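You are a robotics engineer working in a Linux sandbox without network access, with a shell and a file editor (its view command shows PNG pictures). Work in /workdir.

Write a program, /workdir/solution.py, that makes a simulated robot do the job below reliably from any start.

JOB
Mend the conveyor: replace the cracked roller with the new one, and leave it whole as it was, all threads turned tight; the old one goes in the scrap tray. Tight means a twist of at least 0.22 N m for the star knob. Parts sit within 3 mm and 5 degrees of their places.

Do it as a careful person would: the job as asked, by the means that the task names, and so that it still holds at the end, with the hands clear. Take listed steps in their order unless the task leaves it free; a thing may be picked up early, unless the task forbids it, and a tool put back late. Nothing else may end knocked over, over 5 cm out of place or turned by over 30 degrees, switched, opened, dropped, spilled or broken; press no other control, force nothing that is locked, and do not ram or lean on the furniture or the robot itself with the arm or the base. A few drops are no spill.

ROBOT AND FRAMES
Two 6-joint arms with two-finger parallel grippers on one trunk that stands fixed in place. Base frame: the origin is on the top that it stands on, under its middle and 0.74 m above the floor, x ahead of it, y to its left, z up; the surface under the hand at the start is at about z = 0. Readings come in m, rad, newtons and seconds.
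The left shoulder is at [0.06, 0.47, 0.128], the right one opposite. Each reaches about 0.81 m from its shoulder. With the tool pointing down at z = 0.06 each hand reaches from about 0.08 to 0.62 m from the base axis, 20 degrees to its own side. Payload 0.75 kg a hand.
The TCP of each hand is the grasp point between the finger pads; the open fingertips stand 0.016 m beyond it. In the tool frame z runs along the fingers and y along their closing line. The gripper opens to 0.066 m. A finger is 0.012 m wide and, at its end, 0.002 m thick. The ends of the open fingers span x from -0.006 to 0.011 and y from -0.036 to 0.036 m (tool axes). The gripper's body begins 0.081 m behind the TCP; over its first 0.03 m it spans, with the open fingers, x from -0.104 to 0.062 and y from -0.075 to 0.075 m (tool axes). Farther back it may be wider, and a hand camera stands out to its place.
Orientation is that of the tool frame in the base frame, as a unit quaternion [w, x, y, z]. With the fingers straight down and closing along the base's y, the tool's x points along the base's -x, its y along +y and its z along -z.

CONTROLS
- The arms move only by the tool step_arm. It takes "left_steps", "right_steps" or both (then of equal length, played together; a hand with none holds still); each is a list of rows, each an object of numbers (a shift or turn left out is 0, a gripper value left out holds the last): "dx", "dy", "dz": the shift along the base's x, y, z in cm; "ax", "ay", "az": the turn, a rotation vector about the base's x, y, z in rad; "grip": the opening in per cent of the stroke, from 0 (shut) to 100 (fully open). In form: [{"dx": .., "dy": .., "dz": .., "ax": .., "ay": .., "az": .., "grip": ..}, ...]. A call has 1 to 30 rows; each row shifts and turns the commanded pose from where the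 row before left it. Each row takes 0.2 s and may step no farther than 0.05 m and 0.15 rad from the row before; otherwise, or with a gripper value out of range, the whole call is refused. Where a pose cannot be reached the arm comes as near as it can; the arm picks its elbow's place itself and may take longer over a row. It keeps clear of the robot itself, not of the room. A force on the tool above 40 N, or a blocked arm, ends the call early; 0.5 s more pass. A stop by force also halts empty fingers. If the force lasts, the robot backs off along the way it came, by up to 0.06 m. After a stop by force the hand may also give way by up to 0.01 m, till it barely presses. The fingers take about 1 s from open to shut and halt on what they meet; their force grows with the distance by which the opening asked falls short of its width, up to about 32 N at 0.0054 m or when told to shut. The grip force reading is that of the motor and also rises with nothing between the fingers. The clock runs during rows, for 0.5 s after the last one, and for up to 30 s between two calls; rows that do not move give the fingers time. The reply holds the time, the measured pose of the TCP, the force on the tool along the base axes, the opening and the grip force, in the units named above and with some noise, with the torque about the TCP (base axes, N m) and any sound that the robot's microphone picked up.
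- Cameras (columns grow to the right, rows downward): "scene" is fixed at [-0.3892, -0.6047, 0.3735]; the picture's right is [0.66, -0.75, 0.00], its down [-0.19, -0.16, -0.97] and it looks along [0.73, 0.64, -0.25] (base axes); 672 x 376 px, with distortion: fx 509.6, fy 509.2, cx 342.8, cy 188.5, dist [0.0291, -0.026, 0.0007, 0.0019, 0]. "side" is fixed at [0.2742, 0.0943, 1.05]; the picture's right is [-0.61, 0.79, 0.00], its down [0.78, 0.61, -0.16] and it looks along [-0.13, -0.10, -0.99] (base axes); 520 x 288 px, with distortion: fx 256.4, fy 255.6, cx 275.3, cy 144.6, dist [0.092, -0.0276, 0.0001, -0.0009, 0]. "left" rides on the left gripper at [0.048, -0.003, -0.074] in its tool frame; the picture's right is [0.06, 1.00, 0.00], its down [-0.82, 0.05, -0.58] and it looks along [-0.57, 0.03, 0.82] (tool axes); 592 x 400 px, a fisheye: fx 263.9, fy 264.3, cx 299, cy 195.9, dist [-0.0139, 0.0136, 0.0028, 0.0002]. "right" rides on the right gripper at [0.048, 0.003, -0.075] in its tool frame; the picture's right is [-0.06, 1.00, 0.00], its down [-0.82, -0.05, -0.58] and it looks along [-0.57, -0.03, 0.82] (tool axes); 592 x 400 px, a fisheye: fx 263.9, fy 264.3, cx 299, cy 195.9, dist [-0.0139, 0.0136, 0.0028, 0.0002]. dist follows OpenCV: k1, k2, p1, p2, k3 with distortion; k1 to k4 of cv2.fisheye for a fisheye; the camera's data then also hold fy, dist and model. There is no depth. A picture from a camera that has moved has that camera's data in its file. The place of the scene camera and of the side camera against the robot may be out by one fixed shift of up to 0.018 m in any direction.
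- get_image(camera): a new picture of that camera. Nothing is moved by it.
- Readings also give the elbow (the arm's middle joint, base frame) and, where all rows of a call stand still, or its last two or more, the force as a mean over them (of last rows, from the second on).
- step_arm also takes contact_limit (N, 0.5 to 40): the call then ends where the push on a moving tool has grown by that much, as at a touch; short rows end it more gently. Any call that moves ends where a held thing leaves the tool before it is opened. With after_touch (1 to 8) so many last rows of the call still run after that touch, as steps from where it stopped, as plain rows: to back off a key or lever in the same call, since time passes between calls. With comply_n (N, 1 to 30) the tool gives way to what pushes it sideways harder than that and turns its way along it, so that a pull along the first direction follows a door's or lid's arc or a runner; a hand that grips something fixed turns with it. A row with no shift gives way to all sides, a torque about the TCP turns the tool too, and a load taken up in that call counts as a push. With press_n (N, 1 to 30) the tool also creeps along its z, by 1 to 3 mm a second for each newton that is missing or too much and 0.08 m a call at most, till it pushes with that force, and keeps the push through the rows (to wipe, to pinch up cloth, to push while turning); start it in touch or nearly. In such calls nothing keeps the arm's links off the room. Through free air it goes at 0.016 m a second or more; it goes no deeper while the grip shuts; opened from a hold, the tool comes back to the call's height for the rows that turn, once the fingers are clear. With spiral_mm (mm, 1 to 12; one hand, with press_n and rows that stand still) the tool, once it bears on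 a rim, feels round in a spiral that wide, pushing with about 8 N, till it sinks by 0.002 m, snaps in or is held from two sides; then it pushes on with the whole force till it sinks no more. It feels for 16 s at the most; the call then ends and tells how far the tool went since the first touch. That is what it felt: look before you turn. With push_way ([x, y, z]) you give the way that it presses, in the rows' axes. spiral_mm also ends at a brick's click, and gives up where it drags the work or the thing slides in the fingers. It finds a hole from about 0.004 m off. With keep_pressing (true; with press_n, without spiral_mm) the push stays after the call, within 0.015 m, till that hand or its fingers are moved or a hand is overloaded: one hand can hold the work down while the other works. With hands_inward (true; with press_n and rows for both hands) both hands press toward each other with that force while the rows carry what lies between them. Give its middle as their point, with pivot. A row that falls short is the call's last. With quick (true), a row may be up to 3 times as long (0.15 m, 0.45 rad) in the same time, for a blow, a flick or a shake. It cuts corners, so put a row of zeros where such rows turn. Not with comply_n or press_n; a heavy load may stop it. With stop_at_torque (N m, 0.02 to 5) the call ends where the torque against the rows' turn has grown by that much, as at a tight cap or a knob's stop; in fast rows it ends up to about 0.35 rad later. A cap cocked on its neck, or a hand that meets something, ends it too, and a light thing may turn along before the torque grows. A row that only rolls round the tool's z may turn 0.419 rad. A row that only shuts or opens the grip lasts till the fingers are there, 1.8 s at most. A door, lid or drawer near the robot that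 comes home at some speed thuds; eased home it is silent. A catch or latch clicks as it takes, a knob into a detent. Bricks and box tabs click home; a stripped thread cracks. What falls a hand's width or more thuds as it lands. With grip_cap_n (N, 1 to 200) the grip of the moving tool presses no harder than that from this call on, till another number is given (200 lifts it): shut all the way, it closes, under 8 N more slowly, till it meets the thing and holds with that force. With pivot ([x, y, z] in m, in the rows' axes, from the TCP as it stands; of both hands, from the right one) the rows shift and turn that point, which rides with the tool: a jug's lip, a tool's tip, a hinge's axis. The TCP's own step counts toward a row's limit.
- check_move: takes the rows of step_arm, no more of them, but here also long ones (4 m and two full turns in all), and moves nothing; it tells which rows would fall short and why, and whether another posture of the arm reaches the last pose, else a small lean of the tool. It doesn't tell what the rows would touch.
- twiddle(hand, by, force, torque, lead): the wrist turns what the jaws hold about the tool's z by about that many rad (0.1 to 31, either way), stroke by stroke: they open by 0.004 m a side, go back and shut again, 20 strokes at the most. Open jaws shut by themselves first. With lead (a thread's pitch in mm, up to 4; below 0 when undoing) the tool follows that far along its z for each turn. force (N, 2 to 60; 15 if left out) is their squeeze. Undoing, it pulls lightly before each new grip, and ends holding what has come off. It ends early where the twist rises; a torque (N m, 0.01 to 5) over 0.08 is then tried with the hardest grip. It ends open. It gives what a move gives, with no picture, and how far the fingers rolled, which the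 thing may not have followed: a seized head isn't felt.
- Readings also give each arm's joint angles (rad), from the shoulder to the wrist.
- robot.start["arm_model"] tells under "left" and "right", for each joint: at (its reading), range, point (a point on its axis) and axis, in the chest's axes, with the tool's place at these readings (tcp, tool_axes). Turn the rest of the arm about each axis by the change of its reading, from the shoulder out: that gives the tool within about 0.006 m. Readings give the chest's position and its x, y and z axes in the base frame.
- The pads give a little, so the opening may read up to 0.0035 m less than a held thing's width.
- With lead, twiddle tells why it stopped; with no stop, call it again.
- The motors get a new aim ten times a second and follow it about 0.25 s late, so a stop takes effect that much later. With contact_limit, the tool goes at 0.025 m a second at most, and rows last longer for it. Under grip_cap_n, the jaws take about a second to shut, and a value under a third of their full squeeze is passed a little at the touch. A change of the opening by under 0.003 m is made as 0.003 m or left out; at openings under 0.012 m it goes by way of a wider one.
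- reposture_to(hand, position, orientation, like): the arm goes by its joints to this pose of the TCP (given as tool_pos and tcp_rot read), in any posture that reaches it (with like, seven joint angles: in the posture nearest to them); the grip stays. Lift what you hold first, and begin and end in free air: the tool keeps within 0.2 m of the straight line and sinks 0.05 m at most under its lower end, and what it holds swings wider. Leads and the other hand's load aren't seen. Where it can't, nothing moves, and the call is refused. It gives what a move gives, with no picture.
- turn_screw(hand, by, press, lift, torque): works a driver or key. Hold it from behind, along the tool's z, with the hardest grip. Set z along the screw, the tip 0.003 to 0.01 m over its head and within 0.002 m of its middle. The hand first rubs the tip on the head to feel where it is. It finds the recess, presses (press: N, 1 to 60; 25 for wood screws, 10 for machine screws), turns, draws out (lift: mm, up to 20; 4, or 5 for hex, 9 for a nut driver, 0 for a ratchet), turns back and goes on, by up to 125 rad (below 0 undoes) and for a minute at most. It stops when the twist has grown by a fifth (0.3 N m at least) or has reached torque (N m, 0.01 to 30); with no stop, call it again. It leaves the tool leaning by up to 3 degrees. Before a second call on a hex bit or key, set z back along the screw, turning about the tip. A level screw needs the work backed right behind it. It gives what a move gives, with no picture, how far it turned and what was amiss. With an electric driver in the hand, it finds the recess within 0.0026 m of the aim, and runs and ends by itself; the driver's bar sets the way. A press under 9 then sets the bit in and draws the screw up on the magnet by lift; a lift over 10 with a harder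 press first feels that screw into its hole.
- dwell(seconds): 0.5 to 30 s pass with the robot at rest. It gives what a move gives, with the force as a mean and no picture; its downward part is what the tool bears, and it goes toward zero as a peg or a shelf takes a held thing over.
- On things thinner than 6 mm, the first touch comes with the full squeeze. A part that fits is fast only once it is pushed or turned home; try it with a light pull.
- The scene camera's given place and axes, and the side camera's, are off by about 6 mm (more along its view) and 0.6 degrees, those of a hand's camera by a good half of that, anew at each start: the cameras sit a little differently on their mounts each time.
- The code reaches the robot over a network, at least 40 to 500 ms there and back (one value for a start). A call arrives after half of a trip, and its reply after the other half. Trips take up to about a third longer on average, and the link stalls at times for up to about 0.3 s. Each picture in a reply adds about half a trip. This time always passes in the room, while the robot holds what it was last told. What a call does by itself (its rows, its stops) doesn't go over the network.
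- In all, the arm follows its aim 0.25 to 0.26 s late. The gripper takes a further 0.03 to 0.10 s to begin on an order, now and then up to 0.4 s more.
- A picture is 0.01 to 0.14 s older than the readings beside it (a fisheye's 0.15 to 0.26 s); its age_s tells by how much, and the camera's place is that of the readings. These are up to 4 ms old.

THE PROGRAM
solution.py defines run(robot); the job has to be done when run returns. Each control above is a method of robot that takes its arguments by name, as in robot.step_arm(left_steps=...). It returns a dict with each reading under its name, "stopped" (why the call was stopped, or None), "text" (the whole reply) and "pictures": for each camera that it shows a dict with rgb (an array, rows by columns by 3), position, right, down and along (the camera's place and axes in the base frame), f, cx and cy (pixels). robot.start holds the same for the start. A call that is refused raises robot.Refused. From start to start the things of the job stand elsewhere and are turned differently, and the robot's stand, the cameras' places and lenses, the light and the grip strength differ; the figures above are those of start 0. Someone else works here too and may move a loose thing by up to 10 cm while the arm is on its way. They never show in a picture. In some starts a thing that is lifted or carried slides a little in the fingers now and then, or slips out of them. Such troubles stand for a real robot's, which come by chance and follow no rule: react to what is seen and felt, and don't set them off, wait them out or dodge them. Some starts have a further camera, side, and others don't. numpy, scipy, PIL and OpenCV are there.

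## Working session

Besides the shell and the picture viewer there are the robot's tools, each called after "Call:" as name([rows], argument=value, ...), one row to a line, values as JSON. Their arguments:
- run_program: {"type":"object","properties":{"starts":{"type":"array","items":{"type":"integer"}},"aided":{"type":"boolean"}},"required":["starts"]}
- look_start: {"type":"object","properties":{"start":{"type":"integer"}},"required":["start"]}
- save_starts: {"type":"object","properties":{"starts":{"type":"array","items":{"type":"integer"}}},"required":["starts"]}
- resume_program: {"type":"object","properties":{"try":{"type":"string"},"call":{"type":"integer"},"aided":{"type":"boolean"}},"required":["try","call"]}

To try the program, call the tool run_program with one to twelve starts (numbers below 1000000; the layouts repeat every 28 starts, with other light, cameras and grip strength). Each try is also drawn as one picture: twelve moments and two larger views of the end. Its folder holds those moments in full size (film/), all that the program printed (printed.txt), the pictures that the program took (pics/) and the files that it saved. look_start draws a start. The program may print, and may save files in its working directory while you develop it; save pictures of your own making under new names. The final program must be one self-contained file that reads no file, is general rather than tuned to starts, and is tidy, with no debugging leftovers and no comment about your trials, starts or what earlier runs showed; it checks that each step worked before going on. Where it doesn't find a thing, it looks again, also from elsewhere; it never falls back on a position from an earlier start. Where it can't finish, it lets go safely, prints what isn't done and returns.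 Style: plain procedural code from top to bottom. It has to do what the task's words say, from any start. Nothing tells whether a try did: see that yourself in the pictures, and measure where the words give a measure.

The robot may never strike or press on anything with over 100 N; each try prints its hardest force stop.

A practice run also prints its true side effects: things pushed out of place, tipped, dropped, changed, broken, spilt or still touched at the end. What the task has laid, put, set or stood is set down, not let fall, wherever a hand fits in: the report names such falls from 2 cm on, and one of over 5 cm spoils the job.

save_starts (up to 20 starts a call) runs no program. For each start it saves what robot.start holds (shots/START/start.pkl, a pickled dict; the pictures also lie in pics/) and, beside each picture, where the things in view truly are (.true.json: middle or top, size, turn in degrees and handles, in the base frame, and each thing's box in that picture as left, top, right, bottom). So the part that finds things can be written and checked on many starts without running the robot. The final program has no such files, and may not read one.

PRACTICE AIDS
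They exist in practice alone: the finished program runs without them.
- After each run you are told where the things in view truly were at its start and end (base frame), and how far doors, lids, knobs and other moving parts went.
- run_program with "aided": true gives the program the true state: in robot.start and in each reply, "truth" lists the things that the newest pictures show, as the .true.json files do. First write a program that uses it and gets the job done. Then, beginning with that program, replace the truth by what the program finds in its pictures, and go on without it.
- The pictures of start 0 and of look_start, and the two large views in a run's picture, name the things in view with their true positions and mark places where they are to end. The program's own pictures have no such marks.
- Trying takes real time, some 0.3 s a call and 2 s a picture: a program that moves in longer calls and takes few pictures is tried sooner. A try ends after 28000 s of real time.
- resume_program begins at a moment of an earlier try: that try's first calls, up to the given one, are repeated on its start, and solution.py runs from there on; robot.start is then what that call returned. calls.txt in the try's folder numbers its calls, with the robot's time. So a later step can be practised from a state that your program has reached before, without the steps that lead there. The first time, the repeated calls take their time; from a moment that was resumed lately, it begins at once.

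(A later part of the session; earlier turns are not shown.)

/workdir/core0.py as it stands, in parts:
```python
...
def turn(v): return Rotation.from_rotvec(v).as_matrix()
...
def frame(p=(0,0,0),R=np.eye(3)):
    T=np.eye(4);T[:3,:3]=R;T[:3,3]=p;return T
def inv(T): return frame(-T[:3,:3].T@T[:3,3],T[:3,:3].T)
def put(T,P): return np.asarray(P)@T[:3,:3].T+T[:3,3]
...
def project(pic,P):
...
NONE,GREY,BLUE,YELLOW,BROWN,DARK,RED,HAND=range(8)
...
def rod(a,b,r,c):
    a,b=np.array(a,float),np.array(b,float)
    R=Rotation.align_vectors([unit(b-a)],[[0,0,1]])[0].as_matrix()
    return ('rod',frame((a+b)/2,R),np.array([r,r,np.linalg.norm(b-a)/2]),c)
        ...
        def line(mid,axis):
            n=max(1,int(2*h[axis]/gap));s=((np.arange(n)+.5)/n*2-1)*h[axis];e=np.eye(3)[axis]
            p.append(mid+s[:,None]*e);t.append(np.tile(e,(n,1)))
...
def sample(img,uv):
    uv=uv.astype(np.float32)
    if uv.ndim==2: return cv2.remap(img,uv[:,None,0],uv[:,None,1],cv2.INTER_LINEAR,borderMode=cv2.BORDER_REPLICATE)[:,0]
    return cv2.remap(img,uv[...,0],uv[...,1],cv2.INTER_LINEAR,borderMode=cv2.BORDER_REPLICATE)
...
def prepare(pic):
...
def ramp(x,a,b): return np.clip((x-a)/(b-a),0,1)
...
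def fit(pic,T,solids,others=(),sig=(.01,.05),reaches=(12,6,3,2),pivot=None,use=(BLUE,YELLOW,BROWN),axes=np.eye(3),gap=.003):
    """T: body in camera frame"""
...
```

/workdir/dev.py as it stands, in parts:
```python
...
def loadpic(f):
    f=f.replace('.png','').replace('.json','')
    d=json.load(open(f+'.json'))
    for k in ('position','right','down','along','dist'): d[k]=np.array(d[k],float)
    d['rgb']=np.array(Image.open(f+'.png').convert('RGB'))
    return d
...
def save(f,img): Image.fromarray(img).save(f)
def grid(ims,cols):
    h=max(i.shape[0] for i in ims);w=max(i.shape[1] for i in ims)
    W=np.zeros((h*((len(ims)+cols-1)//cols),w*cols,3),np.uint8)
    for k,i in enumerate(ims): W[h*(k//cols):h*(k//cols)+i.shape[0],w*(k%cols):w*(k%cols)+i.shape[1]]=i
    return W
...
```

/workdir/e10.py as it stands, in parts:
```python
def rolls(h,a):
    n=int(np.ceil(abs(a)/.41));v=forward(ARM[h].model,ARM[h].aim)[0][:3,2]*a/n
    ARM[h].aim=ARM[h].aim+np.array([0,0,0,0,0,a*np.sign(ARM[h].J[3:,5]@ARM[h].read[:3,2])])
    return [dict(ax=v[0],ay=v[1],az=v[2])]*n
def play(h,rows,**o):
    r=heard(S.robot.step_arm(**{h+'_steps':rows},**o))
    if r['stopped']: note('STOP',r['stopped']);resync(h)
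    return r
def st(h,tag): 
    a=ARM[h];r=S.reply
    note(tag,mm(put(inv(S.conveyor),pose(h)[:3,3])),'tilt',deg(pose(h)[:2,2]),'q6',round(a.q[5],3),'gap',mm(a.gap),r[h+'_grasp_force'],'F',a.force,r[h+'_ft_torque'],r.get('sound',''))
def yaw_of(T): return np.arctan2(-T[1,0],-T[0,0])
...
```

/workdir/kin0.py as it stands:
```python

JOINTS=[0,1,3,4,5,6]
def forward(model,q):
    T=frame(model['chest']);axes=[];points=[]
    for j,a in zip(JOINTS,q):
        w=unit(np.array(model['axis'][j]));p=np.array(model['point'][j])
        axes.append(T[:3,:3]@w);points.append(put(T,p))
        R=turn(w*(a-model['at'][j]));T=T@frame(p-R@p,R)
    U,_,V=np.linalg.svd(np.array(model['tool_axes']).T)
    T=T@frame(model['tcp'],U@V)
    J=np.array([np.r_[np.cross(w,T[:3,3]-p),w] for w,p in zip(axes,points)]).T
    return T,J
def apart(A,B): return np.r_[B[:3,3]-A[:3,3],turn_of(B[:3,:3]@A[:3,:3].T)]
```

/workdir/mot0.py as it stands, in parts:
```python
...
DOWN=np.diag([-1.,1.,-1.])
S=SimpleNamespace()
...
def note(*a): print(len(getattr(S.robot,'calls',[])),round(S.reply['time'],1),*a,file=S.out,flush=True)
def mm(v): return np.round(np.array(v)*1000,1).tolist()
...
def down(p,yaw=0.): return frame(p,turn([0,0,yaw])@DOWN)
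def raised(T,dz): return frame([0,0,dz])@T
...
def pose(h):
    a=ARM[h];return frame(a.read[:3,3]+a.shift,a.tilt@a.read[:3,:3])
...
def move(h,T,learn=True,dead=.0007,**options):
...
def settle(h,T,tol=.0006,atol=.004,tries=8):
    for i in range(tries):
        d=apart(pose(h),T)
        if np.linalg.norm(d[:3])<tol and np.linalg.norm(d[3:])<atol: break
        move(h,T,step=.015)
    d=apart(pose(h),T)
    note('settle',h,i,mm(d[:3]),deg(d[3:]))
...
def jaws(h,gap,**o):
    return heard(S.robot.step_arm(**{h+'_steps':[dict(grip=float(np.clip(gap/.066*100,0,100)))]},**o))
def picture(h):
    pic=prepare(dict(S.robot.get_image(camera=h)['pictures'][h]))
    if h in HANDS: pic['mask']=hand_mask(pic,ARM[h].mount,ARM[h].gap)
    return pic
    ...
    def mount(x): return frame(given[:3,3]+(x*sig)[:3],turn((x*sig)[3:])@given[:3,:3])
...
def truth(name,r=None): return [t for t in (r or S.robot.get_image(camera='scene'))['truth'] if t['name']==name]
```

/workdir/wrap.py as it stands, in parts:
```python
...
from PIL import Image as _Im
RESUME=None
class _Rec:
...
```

View /workdir/v/a.png

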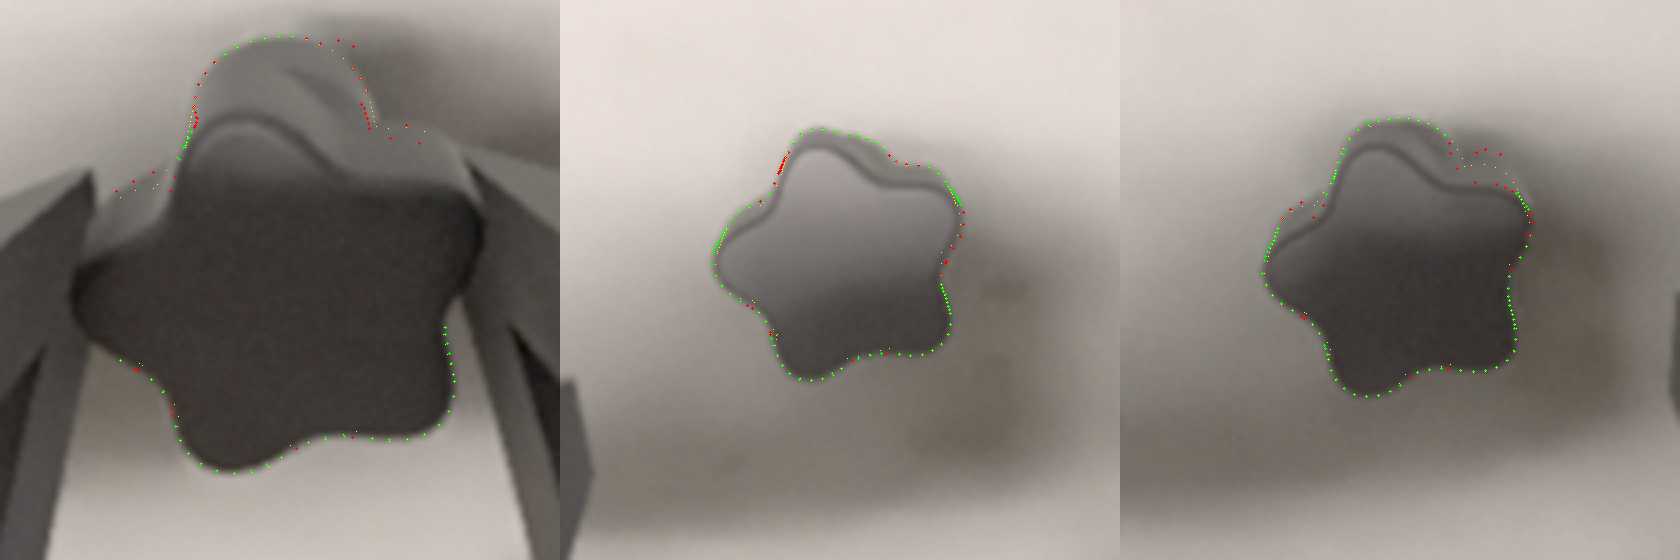

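```bash
cd /workdir && cp e10.py e11.py && cat >> e11.py <<'EOF'
    global colours
    oc=colours
    def colours(pic,rgb):
        out=oc(pic,rgb);out[...,DARK]=ramp(np.log((rgb.max(-1)+5)/pic['level']),0,-2.)*(1-out[...,[BLUE,BROWN,RED]].max(-1));return out
    def knob(rh=.010,rl=.0048,R=.0162,rc=.0122,zb=.030):
        return [rod([0,0,0],[0,0,zb],rh,DARK),rod([0,0,zb],[0,0,.042],rc,DARK)]+[rod([(R-rl)*np.cos(a),(R-rl)*np.sin(a),zb],[(R-rl)*np.cos(a),(R-rl)*np.sin(a),.042],rl,DARK) for a in np.arange(5)*2*np.pi/5]
    def held():
        pic=picture(h);best=None
        for ph in np.radians([0,18,36,54]):
            T=inv(a.mount)@frame([0,0,.0435],DOWN@turn([0,0,ph]))
            T,info=fit(pic,T,knob(),sig=(.003,.003,.002,.04,.04,.3),axes=T[:3,:3],reaches=(8,4,2,2),use=(DARK,),gap=.0015,pivot=put(T,[0,0,.035]))
            if best is None or info['n']>best[1]['n']: best=T,info
        T,info=best;G=a.mount@T
        note('held',info['n'],round(info['share'],2),mm(put(G,[[0,0,0],[0,0,.042]])),'phase',round(np.degrees(np.arctan2(G[1,0],G[0,0]))%72))
        return G
    K=np.array([.068,-.181,0])
    settle(h,down(K+[0,0,.06]),.001,.01,4);settle(h,down(K+[0,0,.0435]),.001,.01,4);jaws(h,.02);st(h,'gripped')
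    move(h,down(K+[0,0,.14]));G=held()
    move(h,down(C+[-.072,0,.14]));play(h,rolls(h,-2.6-a.q[5]));Y=yaw_of(pose(h))
    def over(dx,dy,z):
        T=down([0,0,0],Y);T[:3,3]=C+[-.072+dx/1000,dy/1000,z]-T[:3,:3]@G[:3,3];return T
    for dx,dy in((3,0),(0,-2),(-2,0),(0,4),(.6,.4)):
        move(h,over(dx,dy,.08));settle(h,over(dx,dy,.069),.0005,.003,5)
        def tip(): return mm(put(inv(S.conveyor)@pose(h)@G,[0,0,0]))
        st(h,'hover %s %s'%((dx,dy),tip()))
        for z in (.065,.062,.059,.056):
            move(h,over(dx,dy,z),learn=False);st(h,'  down %g %s'%(z,tip()))
            if pose(h)[2,3]>over(0,0,z)[2,3]+.003: break
        held()
        if dx!=.6: move(h,raised(pose(h),.012),learn=False)
    for k in range(5):
        play(h,rolls(h,1.005));st(h,'turned')
    move(h,raised(pose(h),.004),learn=False);st(h,'pull');held()
EOF
cat core0.py kin0.py mot0.py e11.py wrap.py | sed "s/^RESUME=None/RESUME=('013_start0',254)/" > solution.py
```

```text
(no output)
```

Call:
resume_program(try="013_start0", call=254, aided=true)

```text
start 0: the program ran to its end; ended at 379 s after 66 calls; force stops 0; side effects: rl knob1 is still touched; picture: runs/014_start0/film.png
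truly, at the start (base frame, m): yellow roller middle [0.23, 0.07, 0.046], turned -90.0 degrees; yellow roller middle [0.23, 0.01, 0.046], turned -90.0 degrees; new roller middle [0.205, -0.339, 0.016], turned -60.0 degrees; yellow roller middle [0.23, -0.11, 0.046], turned -90.0 degrees; side guide middle [0.3, -0.02, 0.063], turned -90.0 degrees; side guide middle [0.16, -0.02, 0.063], turned 90.0 degrees; star knob middle [0.302, -0.021, 0.075], turned -90.0 degrees; star knob middle [0.158, -0.021, 0.075], turned -90.0 degrees; cracked roller middle [0.23, -0.05, 0.046], turned -90.0 degrees; scrap top [0.36, 0.293, 0.004], turned -60.0 degrees; scrap tray middle [0.36, 0.293, 0.018], turned -60.0 degrees; leaflet middle [0.523, -0.06, 0.133], turned -90.0 degrees
truly, at the end (base frame, m): yellow roller middle [0.23, 0.07, 0.046], turned -90.0 degrees; yellow roller middle [0.23, 0.01, 0.046], turned -90.0 degrees; new roller middle [0.205, -0.339, 0.016], turned -60.0 degrees; yellow roller middle [0.23, -0.11, 0.046], turned -90.0 degrees; side guide middle [0.3, -0.02, 0.063], turned -90.0 degrees; side guide middle [0.16, -0.02, 0.063], turned 90.0 degrees; star knob middle [0.302, -0.021, 0.075], turned -90.0 degrees; star knob middle [0.157, -0.019, 0.08], turned 132.0 degrees; cracked roller middle [0.23, -0.05, 0.046], turned -90.0 degrees; scrap top [0.36, 0.293, 0.004], turned -60.0 degrees; scrap tray middle [0.36, 0.293, 0.018], turned -60.0 degrees; leaflet middle [0.523, -0.06, 0.133], turned -90.0 degrees
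real seconds 120 cpu 5 calls 320 pictures 37
```

```bash
cd /workdir && awk '$1>254' runs/014_start0/o.txt | grep -v settle | cut -c1-190
```

```text
261 320.0 gripped [-163.0, -161.8, 43.4] tilt [-0.12, -0.02] q6 1.511 gap 30.4 31.9 F [-0.1  1.3  1.1] [-0.04, -0.05, -0.01] 
263 321.5 held 40 0.51 [[-1.3, 0.9, 43.4], [-0.8, 0.9, 1.4]] phase 60
271 332.6 hover (3, 0) [-69.0, -0.1, 69.3] [-68.8, 1.5, 112.6] tilt [0.03, -0.11] q6 -2.597 gap 30.4 32.2 F [-0.7  0.8 -0.3] [0.13, -0.06, -0.03] 
272 333.6   down 0.065 [-69.3, -0.9, 65.4] [-69.1, 0.9, 108.8] tilt [-0.02, -0.28] q6 -2.597 gap 30.4 32.6 F [-0.7 -4.4 14.4] [-0.06, 0.1, -0.02] 
273 334.6   down 0.062 [-69.2, -0.5, 65.5] [-69.0, 1.3, 108.8] tilt [0.0, -0.19] q6 -2.597 gap 30.4 31.8 F [ 0.2 -1.1 17.6] [-0.17, 0.09, 0.01] 
274 334.6 held 60 0.76 [[-1.4, 1.0, 43.4], [-0.8, 0.9, 1.4]] phase 60
281 342.4 hover (0, -2) [-72.9, -3.1, 66.1] [-72.6, -1.2, 109.5] tilt [-0.15, -0.47] q6 -2.59 gap 30.4 31.7 F [0.5 1.6 7.6] [-0.04, -0.02, 0.02] 
282 343.4   down 0.065 [-72.7, -2.1, 66.1] [-72.5, -0.5, 109.5] tilt [-0.05, -0.01] q6 -2.592 gap 30.4 32.2 F [1.4 5.8 0.9] [-0.13, 0.06, 0.0] 
283 344.3   down 0.062 [-72.7, -1.9, 66.0] [-72.5, -0.5, 109.4] tilt [0.01, 0.27] q6 -2.594 gap 30.4 32.0 F [-1.2 -1.6 14.9] [-0.21, 0.04, 0.0] 
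284 344.3 held 75 0.87 [[-0.5, 0.2, 43.6], [-0.2, 1.0, 1.6]] phase 59
291 351.7 hover (-2, 0) [-73.6, -0.6, 68.9] [-73.5, 1.1, 112.3] tilt [0.16, -0.18] q6 -2.58 gap 30.4 32.2 F [ 1.   1.1 -1.3] [-0.12, 0.05, 0.0] 
292 352.7   down 0.065 [-73.3, 0.3, 66.0] [-73.3, 1.8, 109.4] tilt [0.22, 0.08] q6 -2.587 gap 30.4 32.4 F [1.2 0.8 7.6] [-0.14, -0.07, -0.03] 
293 353.6   down 0.062 [-73.5, 0.6, 66.0] [-73.4, 2.0, 109.4] tilt [0.07, 0.29] q6 -2.587 gap 30.4 31.9 F [ 0.7  1.5 13.2] [-0.29, -0.02, -0.02] 
294 353.6 held 74 0.86 [[-0.5, 0.3, 43.6], [-0.2, 1.0, 1.6]] phase 59
301 361.1 hover (0, 4) [-72.3, 4.1, 68.7] [-72.1, 5.8, 112.1] tilt [-0.05, -0.1] q6 -2.587 gap 30.4 31.9 F [ 1.2  3.8 -1. ] [0.11, 0.02, 0.0] 
302 362.0   down 0.065 [-72.4, 4.2, 66.6] [-72.2, 5.7, 110.0] tilt [-0.02, 0.06] q6 -2.587 gap 30.4 32.0 F [-0.1 -0.1  2. ] [-0.13, 0.0, -0.01] 
303 363.0   down 0.062 [-72.4, 4.2, 66.1] [-72.2, 5.7, 109.5] tilt [-0.01, 0.09] q6 -2.587 gap 30.4 32.6 F [-0.6  0.8 12.1] [-0.33, 0.05, 0.01] 
304 363.0 held 76 0.89 [[-0.6, 0.2, 43.6], [-0.2, 1.0, 1.6]] phase 59
308 367.5 hover (0.6, 0.4) [-71.6, 0.2, 68.7] [-71.4, 1.8, 112.1] tilt [-0.0, 0.09] q6 -2.592 gap 30.4 32.1 F [1.1 0.5 1.4] [-0.11, 0.0, -0.03] 
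309 368.5   down 0.065 [-71.7, 0.2, 65.3] [-71.5, 1.6, 108.7] tilt [0.02, 0.18] q6 -2.592 gap 30.4 31.8 F [-0.5  1.6  1.2] [-0.14, -0.01, 0.03] 
310 369.5   down 0.062 [-70.1, 1.0, 61.0] [-69.8, 2.4, 104.4] tilt [-0.01, 0.17] q6 -2.588 gap 30.4 31.5 F [-0.9  0.2  1.7] [-0.04, -0.02, -0.02] 
311 370.4   down 0.059 [-70.1, 1.0, 61.0] [-69.8, 2.4, 104.4] tilt [-0.01, 0.17] q6 -2.588 gap 30.4 31.8 F [1.2 2.4 6.8] [-0.08, 0.07, 0.01] 
312 371.4   down 0.056 [-70.2, 1.1, 61.2] [-70.0, 2.5, 104.6] tilt [0.03, 0.2] q6 -2.588 gap 30.4 32.1 F [ 1.   0.4 14. ] [-0.27, 0.04, -0.01] 
313 371.4 held 59 0.76 [[-0.3, 0.8, 43.8], [-0.1, 1.2, 1.8]] phase 59
314 372.9 turned [-68.7, 1.3, 104.2] tilt [-0.07, 0.04] q6 -1.606 gap 30.4 32.3 F [ 1.7 -1.8 12.9] [-0.29, 0.01, 0.06] 
315 374.1 turned [-69.1, -0.4, 103.9] tilt [-0.49, -0.2] q6 -0.602 gap 30.4 32.4 F [-0.8 -8.4 12.4] [0.21, -0.23, 0.03] 
316 375.3 turned [-70.6, -1.1, 103.7] tilt [-0.83, -0.12] q6 0.4 gap 30.4 32.0 F [ 0.1 -6.4 14.8] [-0.25, -0.09, 0.05] 
317 376.4 turned [-72.0, -0.2, 103.5] tilt [-0.66, 0.5] q6 1.414 gap 30.4 32.0 F [ 0.2 -4.2 15. ] [-0.46, 0.18, 0.02] 
318 377.7 turned [-72.2, 1.6, 103.5] tilt [-0.17, 0.94] q6 2.423 gap 30.4 32.0 F [ 0.2 -0.8 11.1] [-0.4, 0.3, 0.02] 
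319 378.7 pull [-72.0, 1.6, 103.3] tilt [-0.33, 1.03] q6 2.424 gap 30.4 31.9 F [ 1.3  6.7 -8. ] [-0.35, 0.15, -0.06] 
320 378.7 held 50 0.65 [[-0.1, 1.6, 43.6], [-0.1, 1.0, 1.6]] phase 58
```

```bash
cd /workdir && cp e11.py e12.py && cat >> e12.py <<'EOF'
    play(h,[dict(grip=65)]+rolls(h,-5.03))
    for k in range(12):
        settle(h,down(C+[-.0706,.0007,.103-k*.0008 if k<6 else .099],yaw_of(pose(h))),.001,.01,2)
        jaws(h,.02)
        if k<5: r=play(h,rolls(h,5.03),stop_at_torque=.12)
        else:
            rows=rolls(h,5.03);row={n:v/2 for n,v in rows[0].items()}
            r=play(h,[row]*26,stop_at_torque=.12)
        st(h,'turned %d'%k)
        if r['stopped']: break
        play(h,[dict(grip=65)]+rolls(h,-2.6-a.q[5]))
    play(h,[dict(dx=0.)]*3);st(h,'still')
    for k in range(14):
        r=play(h,rolls(h,.03)+[dict(dx=0.)]*2);st(h,'more %.3f'%a.aim[5])
    note(r['text'])
    jaws(h,.05);st(h,'open');move(h,raised(pose(h),.04),learn=False);note(truth('star knob'))
EOF
cat core0.py kin0.py mot0.py e12.py wrap.py | sed "s/^RESUME=None/RESUME=('014_start0',320)/" > solution.py
```

```text
(no output)
```

Call:
resume_program(try="014_start0", call=320, aided=true)

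```text
start 0: the program ran to its end; ended at 484 s after 53 calls; force stops 0; side effects: none; picture: runs/015_start0/film.png
truly, at the start (base frame, m): yellow roller middle [0.23, 0.07, 0.046], turned -90.0 degrees; yellow roller middle [0.23, 0.01, 0.046], turned -90.0 degrees; new roller middle [0.205, -0.339, 0.016], turned -60.0 degrees; yellow roller middle [0.23, -0.11, 0.046], turned -90.0 degrees; side guide middle [0.3, -0.02, 0.063], turned -90.0 degrees; side guide middle [0.16, -0.02, 0.063], turned 90.0 degrees; star knob middle [0.302, -0.021, 0.075], turned -90.0 degrees; star knob middle [0.158, -0.021, 0.075], turned -90.0 degrees; cracked roller middle [0.23, -0.05, 0.046], turned -90.0 degrees; scrap top [0.36, 0.293, 0.004], turned -60.0 degrees; scrap tray middle [0.36, 0.293, 0.018], turned -60.0 degrees; leaflet middle [0.523, -0.06, 0.133], turned -90.0 degrees
truly, at the end (base frame, m): yellow roller middle [0.23, 0.07, 0.046], turned -90.0 degrees; yellow roller middle [0.23, 0.01, 0.046], turned -90.0 degrees; new roller middle [0.205, -0.339, 0.016], turned -60.0 degrees; yellow roller middle [0.23, -0.11, 0.046], turned -90.0 degrees; side guide middle [0.3, -0.02, 0.063], turned -90.0 degrees; side guide middle [0.16, -0.02, 0.063], turned 90.0 degrees; star knob middle [0.302, -0.021, 0.075], turned -90.0 degrees; star knob middle [0.159, -0.019, 0.075], turned 35.0 degrees; cracked roller middle [0.23, -0.05, 0.046], turned -90.0 degrees; scrap top [0.36, 0.293, 0.004], turned -60.0 degrees; scrap tray middle [0.36, 0.293, 0.018], turned -60.0 degrees; leaflet middle [0.523, -0.06, 0.133], turned -90.0 degrees
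real seconds 226 cpu 6 calls 373 pictures 38
```

```bash
cd /workdir && sed -n '/^320 .*held/,$p' runs/015_start0/o.txt | grep -v settle | cut -c1-250
```

```text
320 378.7 held 50 0.65 [[-0.1, 1.6, 43.6], [-0.1, 1.0, 1.6]] phase 58
325 393.9 turned 0 [-71.1, -0.6, 101.8] tilt [-0.95, -0.31] q6 2.423 gap 30.2 31.2 F [-1.2 -0.5  4. ] [-0.12, 0.22, 0.02] 
330 404.0 turned 1 [-71.1, -0.2, 103.0] tilt [-0.23, 0.62] q6 2.449 gap 30.2 31.8 F [ 0.7  3.7 -0.5] [-0.19, 0.09, 0.04] 
335 415.2 turned 2 [-71.4, 0.4, 100.8] tilt [-0.8, 0.01] q6 2.447 gap 30.2 32.0 F [-0.8 -2.2  0.8] [-0.18, 0.42, 0.0] 
340 427.1 turned 3 [-70.7, -1.1, 97.9] tilt [-0.96, -0.68] q6 2.433 gap 30.4 32.0 F [-0.5 -2.9  6.2] [-0.31, 0.54, 0.04] 
345 437.7 turned 4 [-71.3, 0.5, 99.5] tilt [-0.83, -0.13] q6 2.442 gap 30.2 32.2 F [ 0.2 -1.9  2.6] [-0.19, 0.39, 0.02] 
350 450.3 turned 5 [-70.8, -0.0, 97.0] tilt [-1.01, -0.6] q6 2.431 gap 30.4 32.2 F [-0.7 -5.1  8.2] [-0.31, 0.44, 0.05] 
355 463.0 STOP stopped in row 17 (right hand): the torque grew by the amount asked; the commanded pose is now the measured one
355 463.0 turned 6 [-69.5, 1.3, 98.3] tilt [-0.82, 0.0] q6 0.25 gap 30.8 31.7 F [-0.5  1.7  1.1] [-0.35, -0.19, -0.16] 
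356 464.2 still [-69.5, 1.3, 98.3] tilt [-0.82, 0.0] q6 0.244 gap 30.8 32.1 F [-0.6  0.8  1.5] [-0.21, -0.11, -0.14] 
357 465.4 more 0.280 [-69.5, 1.3, 98.3] tilt [-0.82, 0.0] q6 0.243 gap 30.8 32.1 F [0.3 0.8 0.2] [0.1, 0.03, 0.06] 
358 466.5 more 0.310 [-69.5, 1.3, 98.3] tilt [-0.82, 0.0] q6 0.271 gap 30.8 31.9 F [ 0.  -2.2  1.2] [0.16, 0.15, 0.16] 
359 467.7 more 0.340 [-69.4, 1.3, 98.3] tilt [-0.73, -0.02] q6 0.295 gap 30.8 31.8 F [-0.1 -1.   0.5] [0.17, 0.19, 0.18] 
360 468.8 more 0.370 [-69.4, 1.3, 98.3] tilt [-0.72, -0.02] q6 0.323 gap 30.8 32.0 F [0.6 0.4 0.8] [0.17, 0.24, 0.2] 
361 470.0 more 0.400 [-69.4, 1.1, 98.4] tilt [-0.74, -0.1] q6 0.351 gap 30.6 31.7 F [ 0.3 -2.2  0.5] [0.24, 0.15, 0.19] 
362 471.1 more 0.430 [-69.4, 1.1, 98.4] tilt [-0.74, -0.1] q6 0.377 gap 30.6 32.3 F [ 0.4 -2.8  1. ] [0.29, 0.15, 0.23] 
363 472.3 more 0.460 [-69.4, 1.1, 98.4] tilt [-0.74, -0.1] q6 0.405 gap 30.6 32.3 F [ 0.5 -2.4  1. ] [0.36, 0.25, 0.31] 
364 473.5 more 0.490 [-69.4, 1.0, 98.4] tilt [-0.51, -0.17] q6 0.438 gap 30.8 32.2 F [ 1.  -1.8  0.3] [0.16, 0.24, 0.25] 
365 474.6 more 0.520 [-69.4, 1.0, 98.4] tilt [-0.51, -0.17] q6 0.463 gap 30.6 32.2 F [-1.  -5.  -0.8] [0.39, 0.25, 0.31] 
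366 476.0 more 0.550 [-69.5, 1.0, 98.4] tilt [-0.52, -0.2] q6 0.485 gap 30.8 31.9 F [-0.3 -5.  -0.5] [0.43, 0.24, 0.36] 
367 477.2 more 0.580 [-69.4, 1.0, 98.3] tilt [-0.52, -0.21] q6 0.513 gap 30.8 31.9 F [-1.  -5.3  1.2] [0.41, 0.28, 0.34] 
368 478.3 more 0.610 [-69.4, 1.1, 98.4] tilt [-0.53, -0.24] q6 0.539 gap 30.8 32.4 F [ 0.6 -2.2  0.5] [0.33, 0.22, 0.39] 
369 479.5 more 0.640 [-69.6, 0.9, 98.4] tilt [-0.34, -0.25] q6 0.574 gap 30.8 31.9 F [ 0.7 -3.4 -0.2] [0.39, 0.19, 0.46] 
370 480.6 more 0.670 [-69.5, 1.1, 98.4] tilt [-0.35, -0.28] q6 0.593 gap 30.8 31.6 F [-0.1 -3.2 -0.4] [0.36, 0.22, 0.49] 
370 480.6 time: 480.6
left_tool_pos: [0.2488, 0.2516, 0.2055]
left_tcp_rot: [0.014, 0.478, 0.878, -0.009]
left_contact_force: [-0.8, -0.5, -0.2]
left_mean force: [0.22, -0.29, -0.01]
left_ft_torque: [0.02, -0.01, 0.02]
left_finger_gap: 0.0661
left_grasp_force: 0.0
left_joint angles: [0.852, -0.25, 0.0, 1.915, 0.007, 1.443, -0.147]
left_elbow: [0.049, 0.482, 0.4332]
right_tool_pos: [0.1649, -0.0277, 0.1015]
right_tcp_rot: [-0.019, -0.358, 0.933, -0.016]
right_contact_force: [-0.1, -3.2, -0.4]
right_mean force: [-0.05, -3.1, 0.07]
right_ft_torque: [0.36, 0.22, 0.49]
right_finger_gap: 0.0308
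right_grasp_force: 31.6
right_joint angles: [1.332, 0.412, 0.0, 1.422, 0.014, 1.354, 0.593]
right_elbow: [0.1009, -0.3, 0.379]
right joints allow a turn about the tool's z of: [2.269, -3.665]
chest position: [-0.0001, 0.0001, 0.1281]
chest axes: [[1.0, 0.0, 0.0], [0.0, 1.0, 0.0], [0.0, 0.0, 1.0]]
stops so far: 2
371 481.8 open [-69.2, 1.1, 98.4] tilt [-0.24, -0.3] q6 0.651 gap 49.7 0.0 F [-0.9 -2.5 -0.9] [0.11, 0.0, -0.05] 
373 484.2 [{'name': 'star knob', 'centre': [0.302, -0.021, 0.075], 'size': [0.032, 0.032, 0.042], 'yaw': -90.0, 'tilt': 0, 'foot_top_z': [0.054, 0.096]}, {'name': 'star knob', 'centre': [0.159, -0.019, 0.075], 'size': [0.032, 0.032, 0.042], 'yaw': 35
```

```bash
cd /workdir && cat > t9.py <<'EOF'
exec(open('core0.py').read())
import dev,glob,os
ims=[]
for s in (0,3,5,12,17,21):
    f=f'shots/{s}/pics/000_side.png'
    if not os.path.exists(f): f=f'shots/{s}/pics/000_scene.png'
    pic=prepare(dev.loadpic(f));k=400
    X,Y=np.meshgrid(np.arange(.9,-.4,-1/k),np.arange(.8,-.8,-1/k),indexing='ij')
    im=sample(pic['rgb'],project(pic,put(inv(pic['T']),np.stack([X,Y,0*X],-1)))).copy()
    for x in np.arange(-.3,.81,.1): cv2.line(im,(0,int((.9-x)*k)),(12,int((.9-x)*k)),(255,0,0),1);cv2.putText(im,'%.1f'%x,(14,int((.9-x)*k)+4),0,.4,(255,0,0),1)
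    for y in np.arange(-.7,.71,.1): cv2.line(im,(int((.8-y)*k),0),(int((.8-y)*k),12),(255,0,0),1);cv2.putText(im,'%.1f'%y,(int((.8-y)*k)-12,24),0,.4,(255,0,0),1)
    cv2.putText(im,f,(40,510),0,.5,(0,0,255),1)
    ims.append(im)
dev.save('v/a.png',dev.grid(ims,3))
EOF
python3 t9.py
```

```text
(no output)
```

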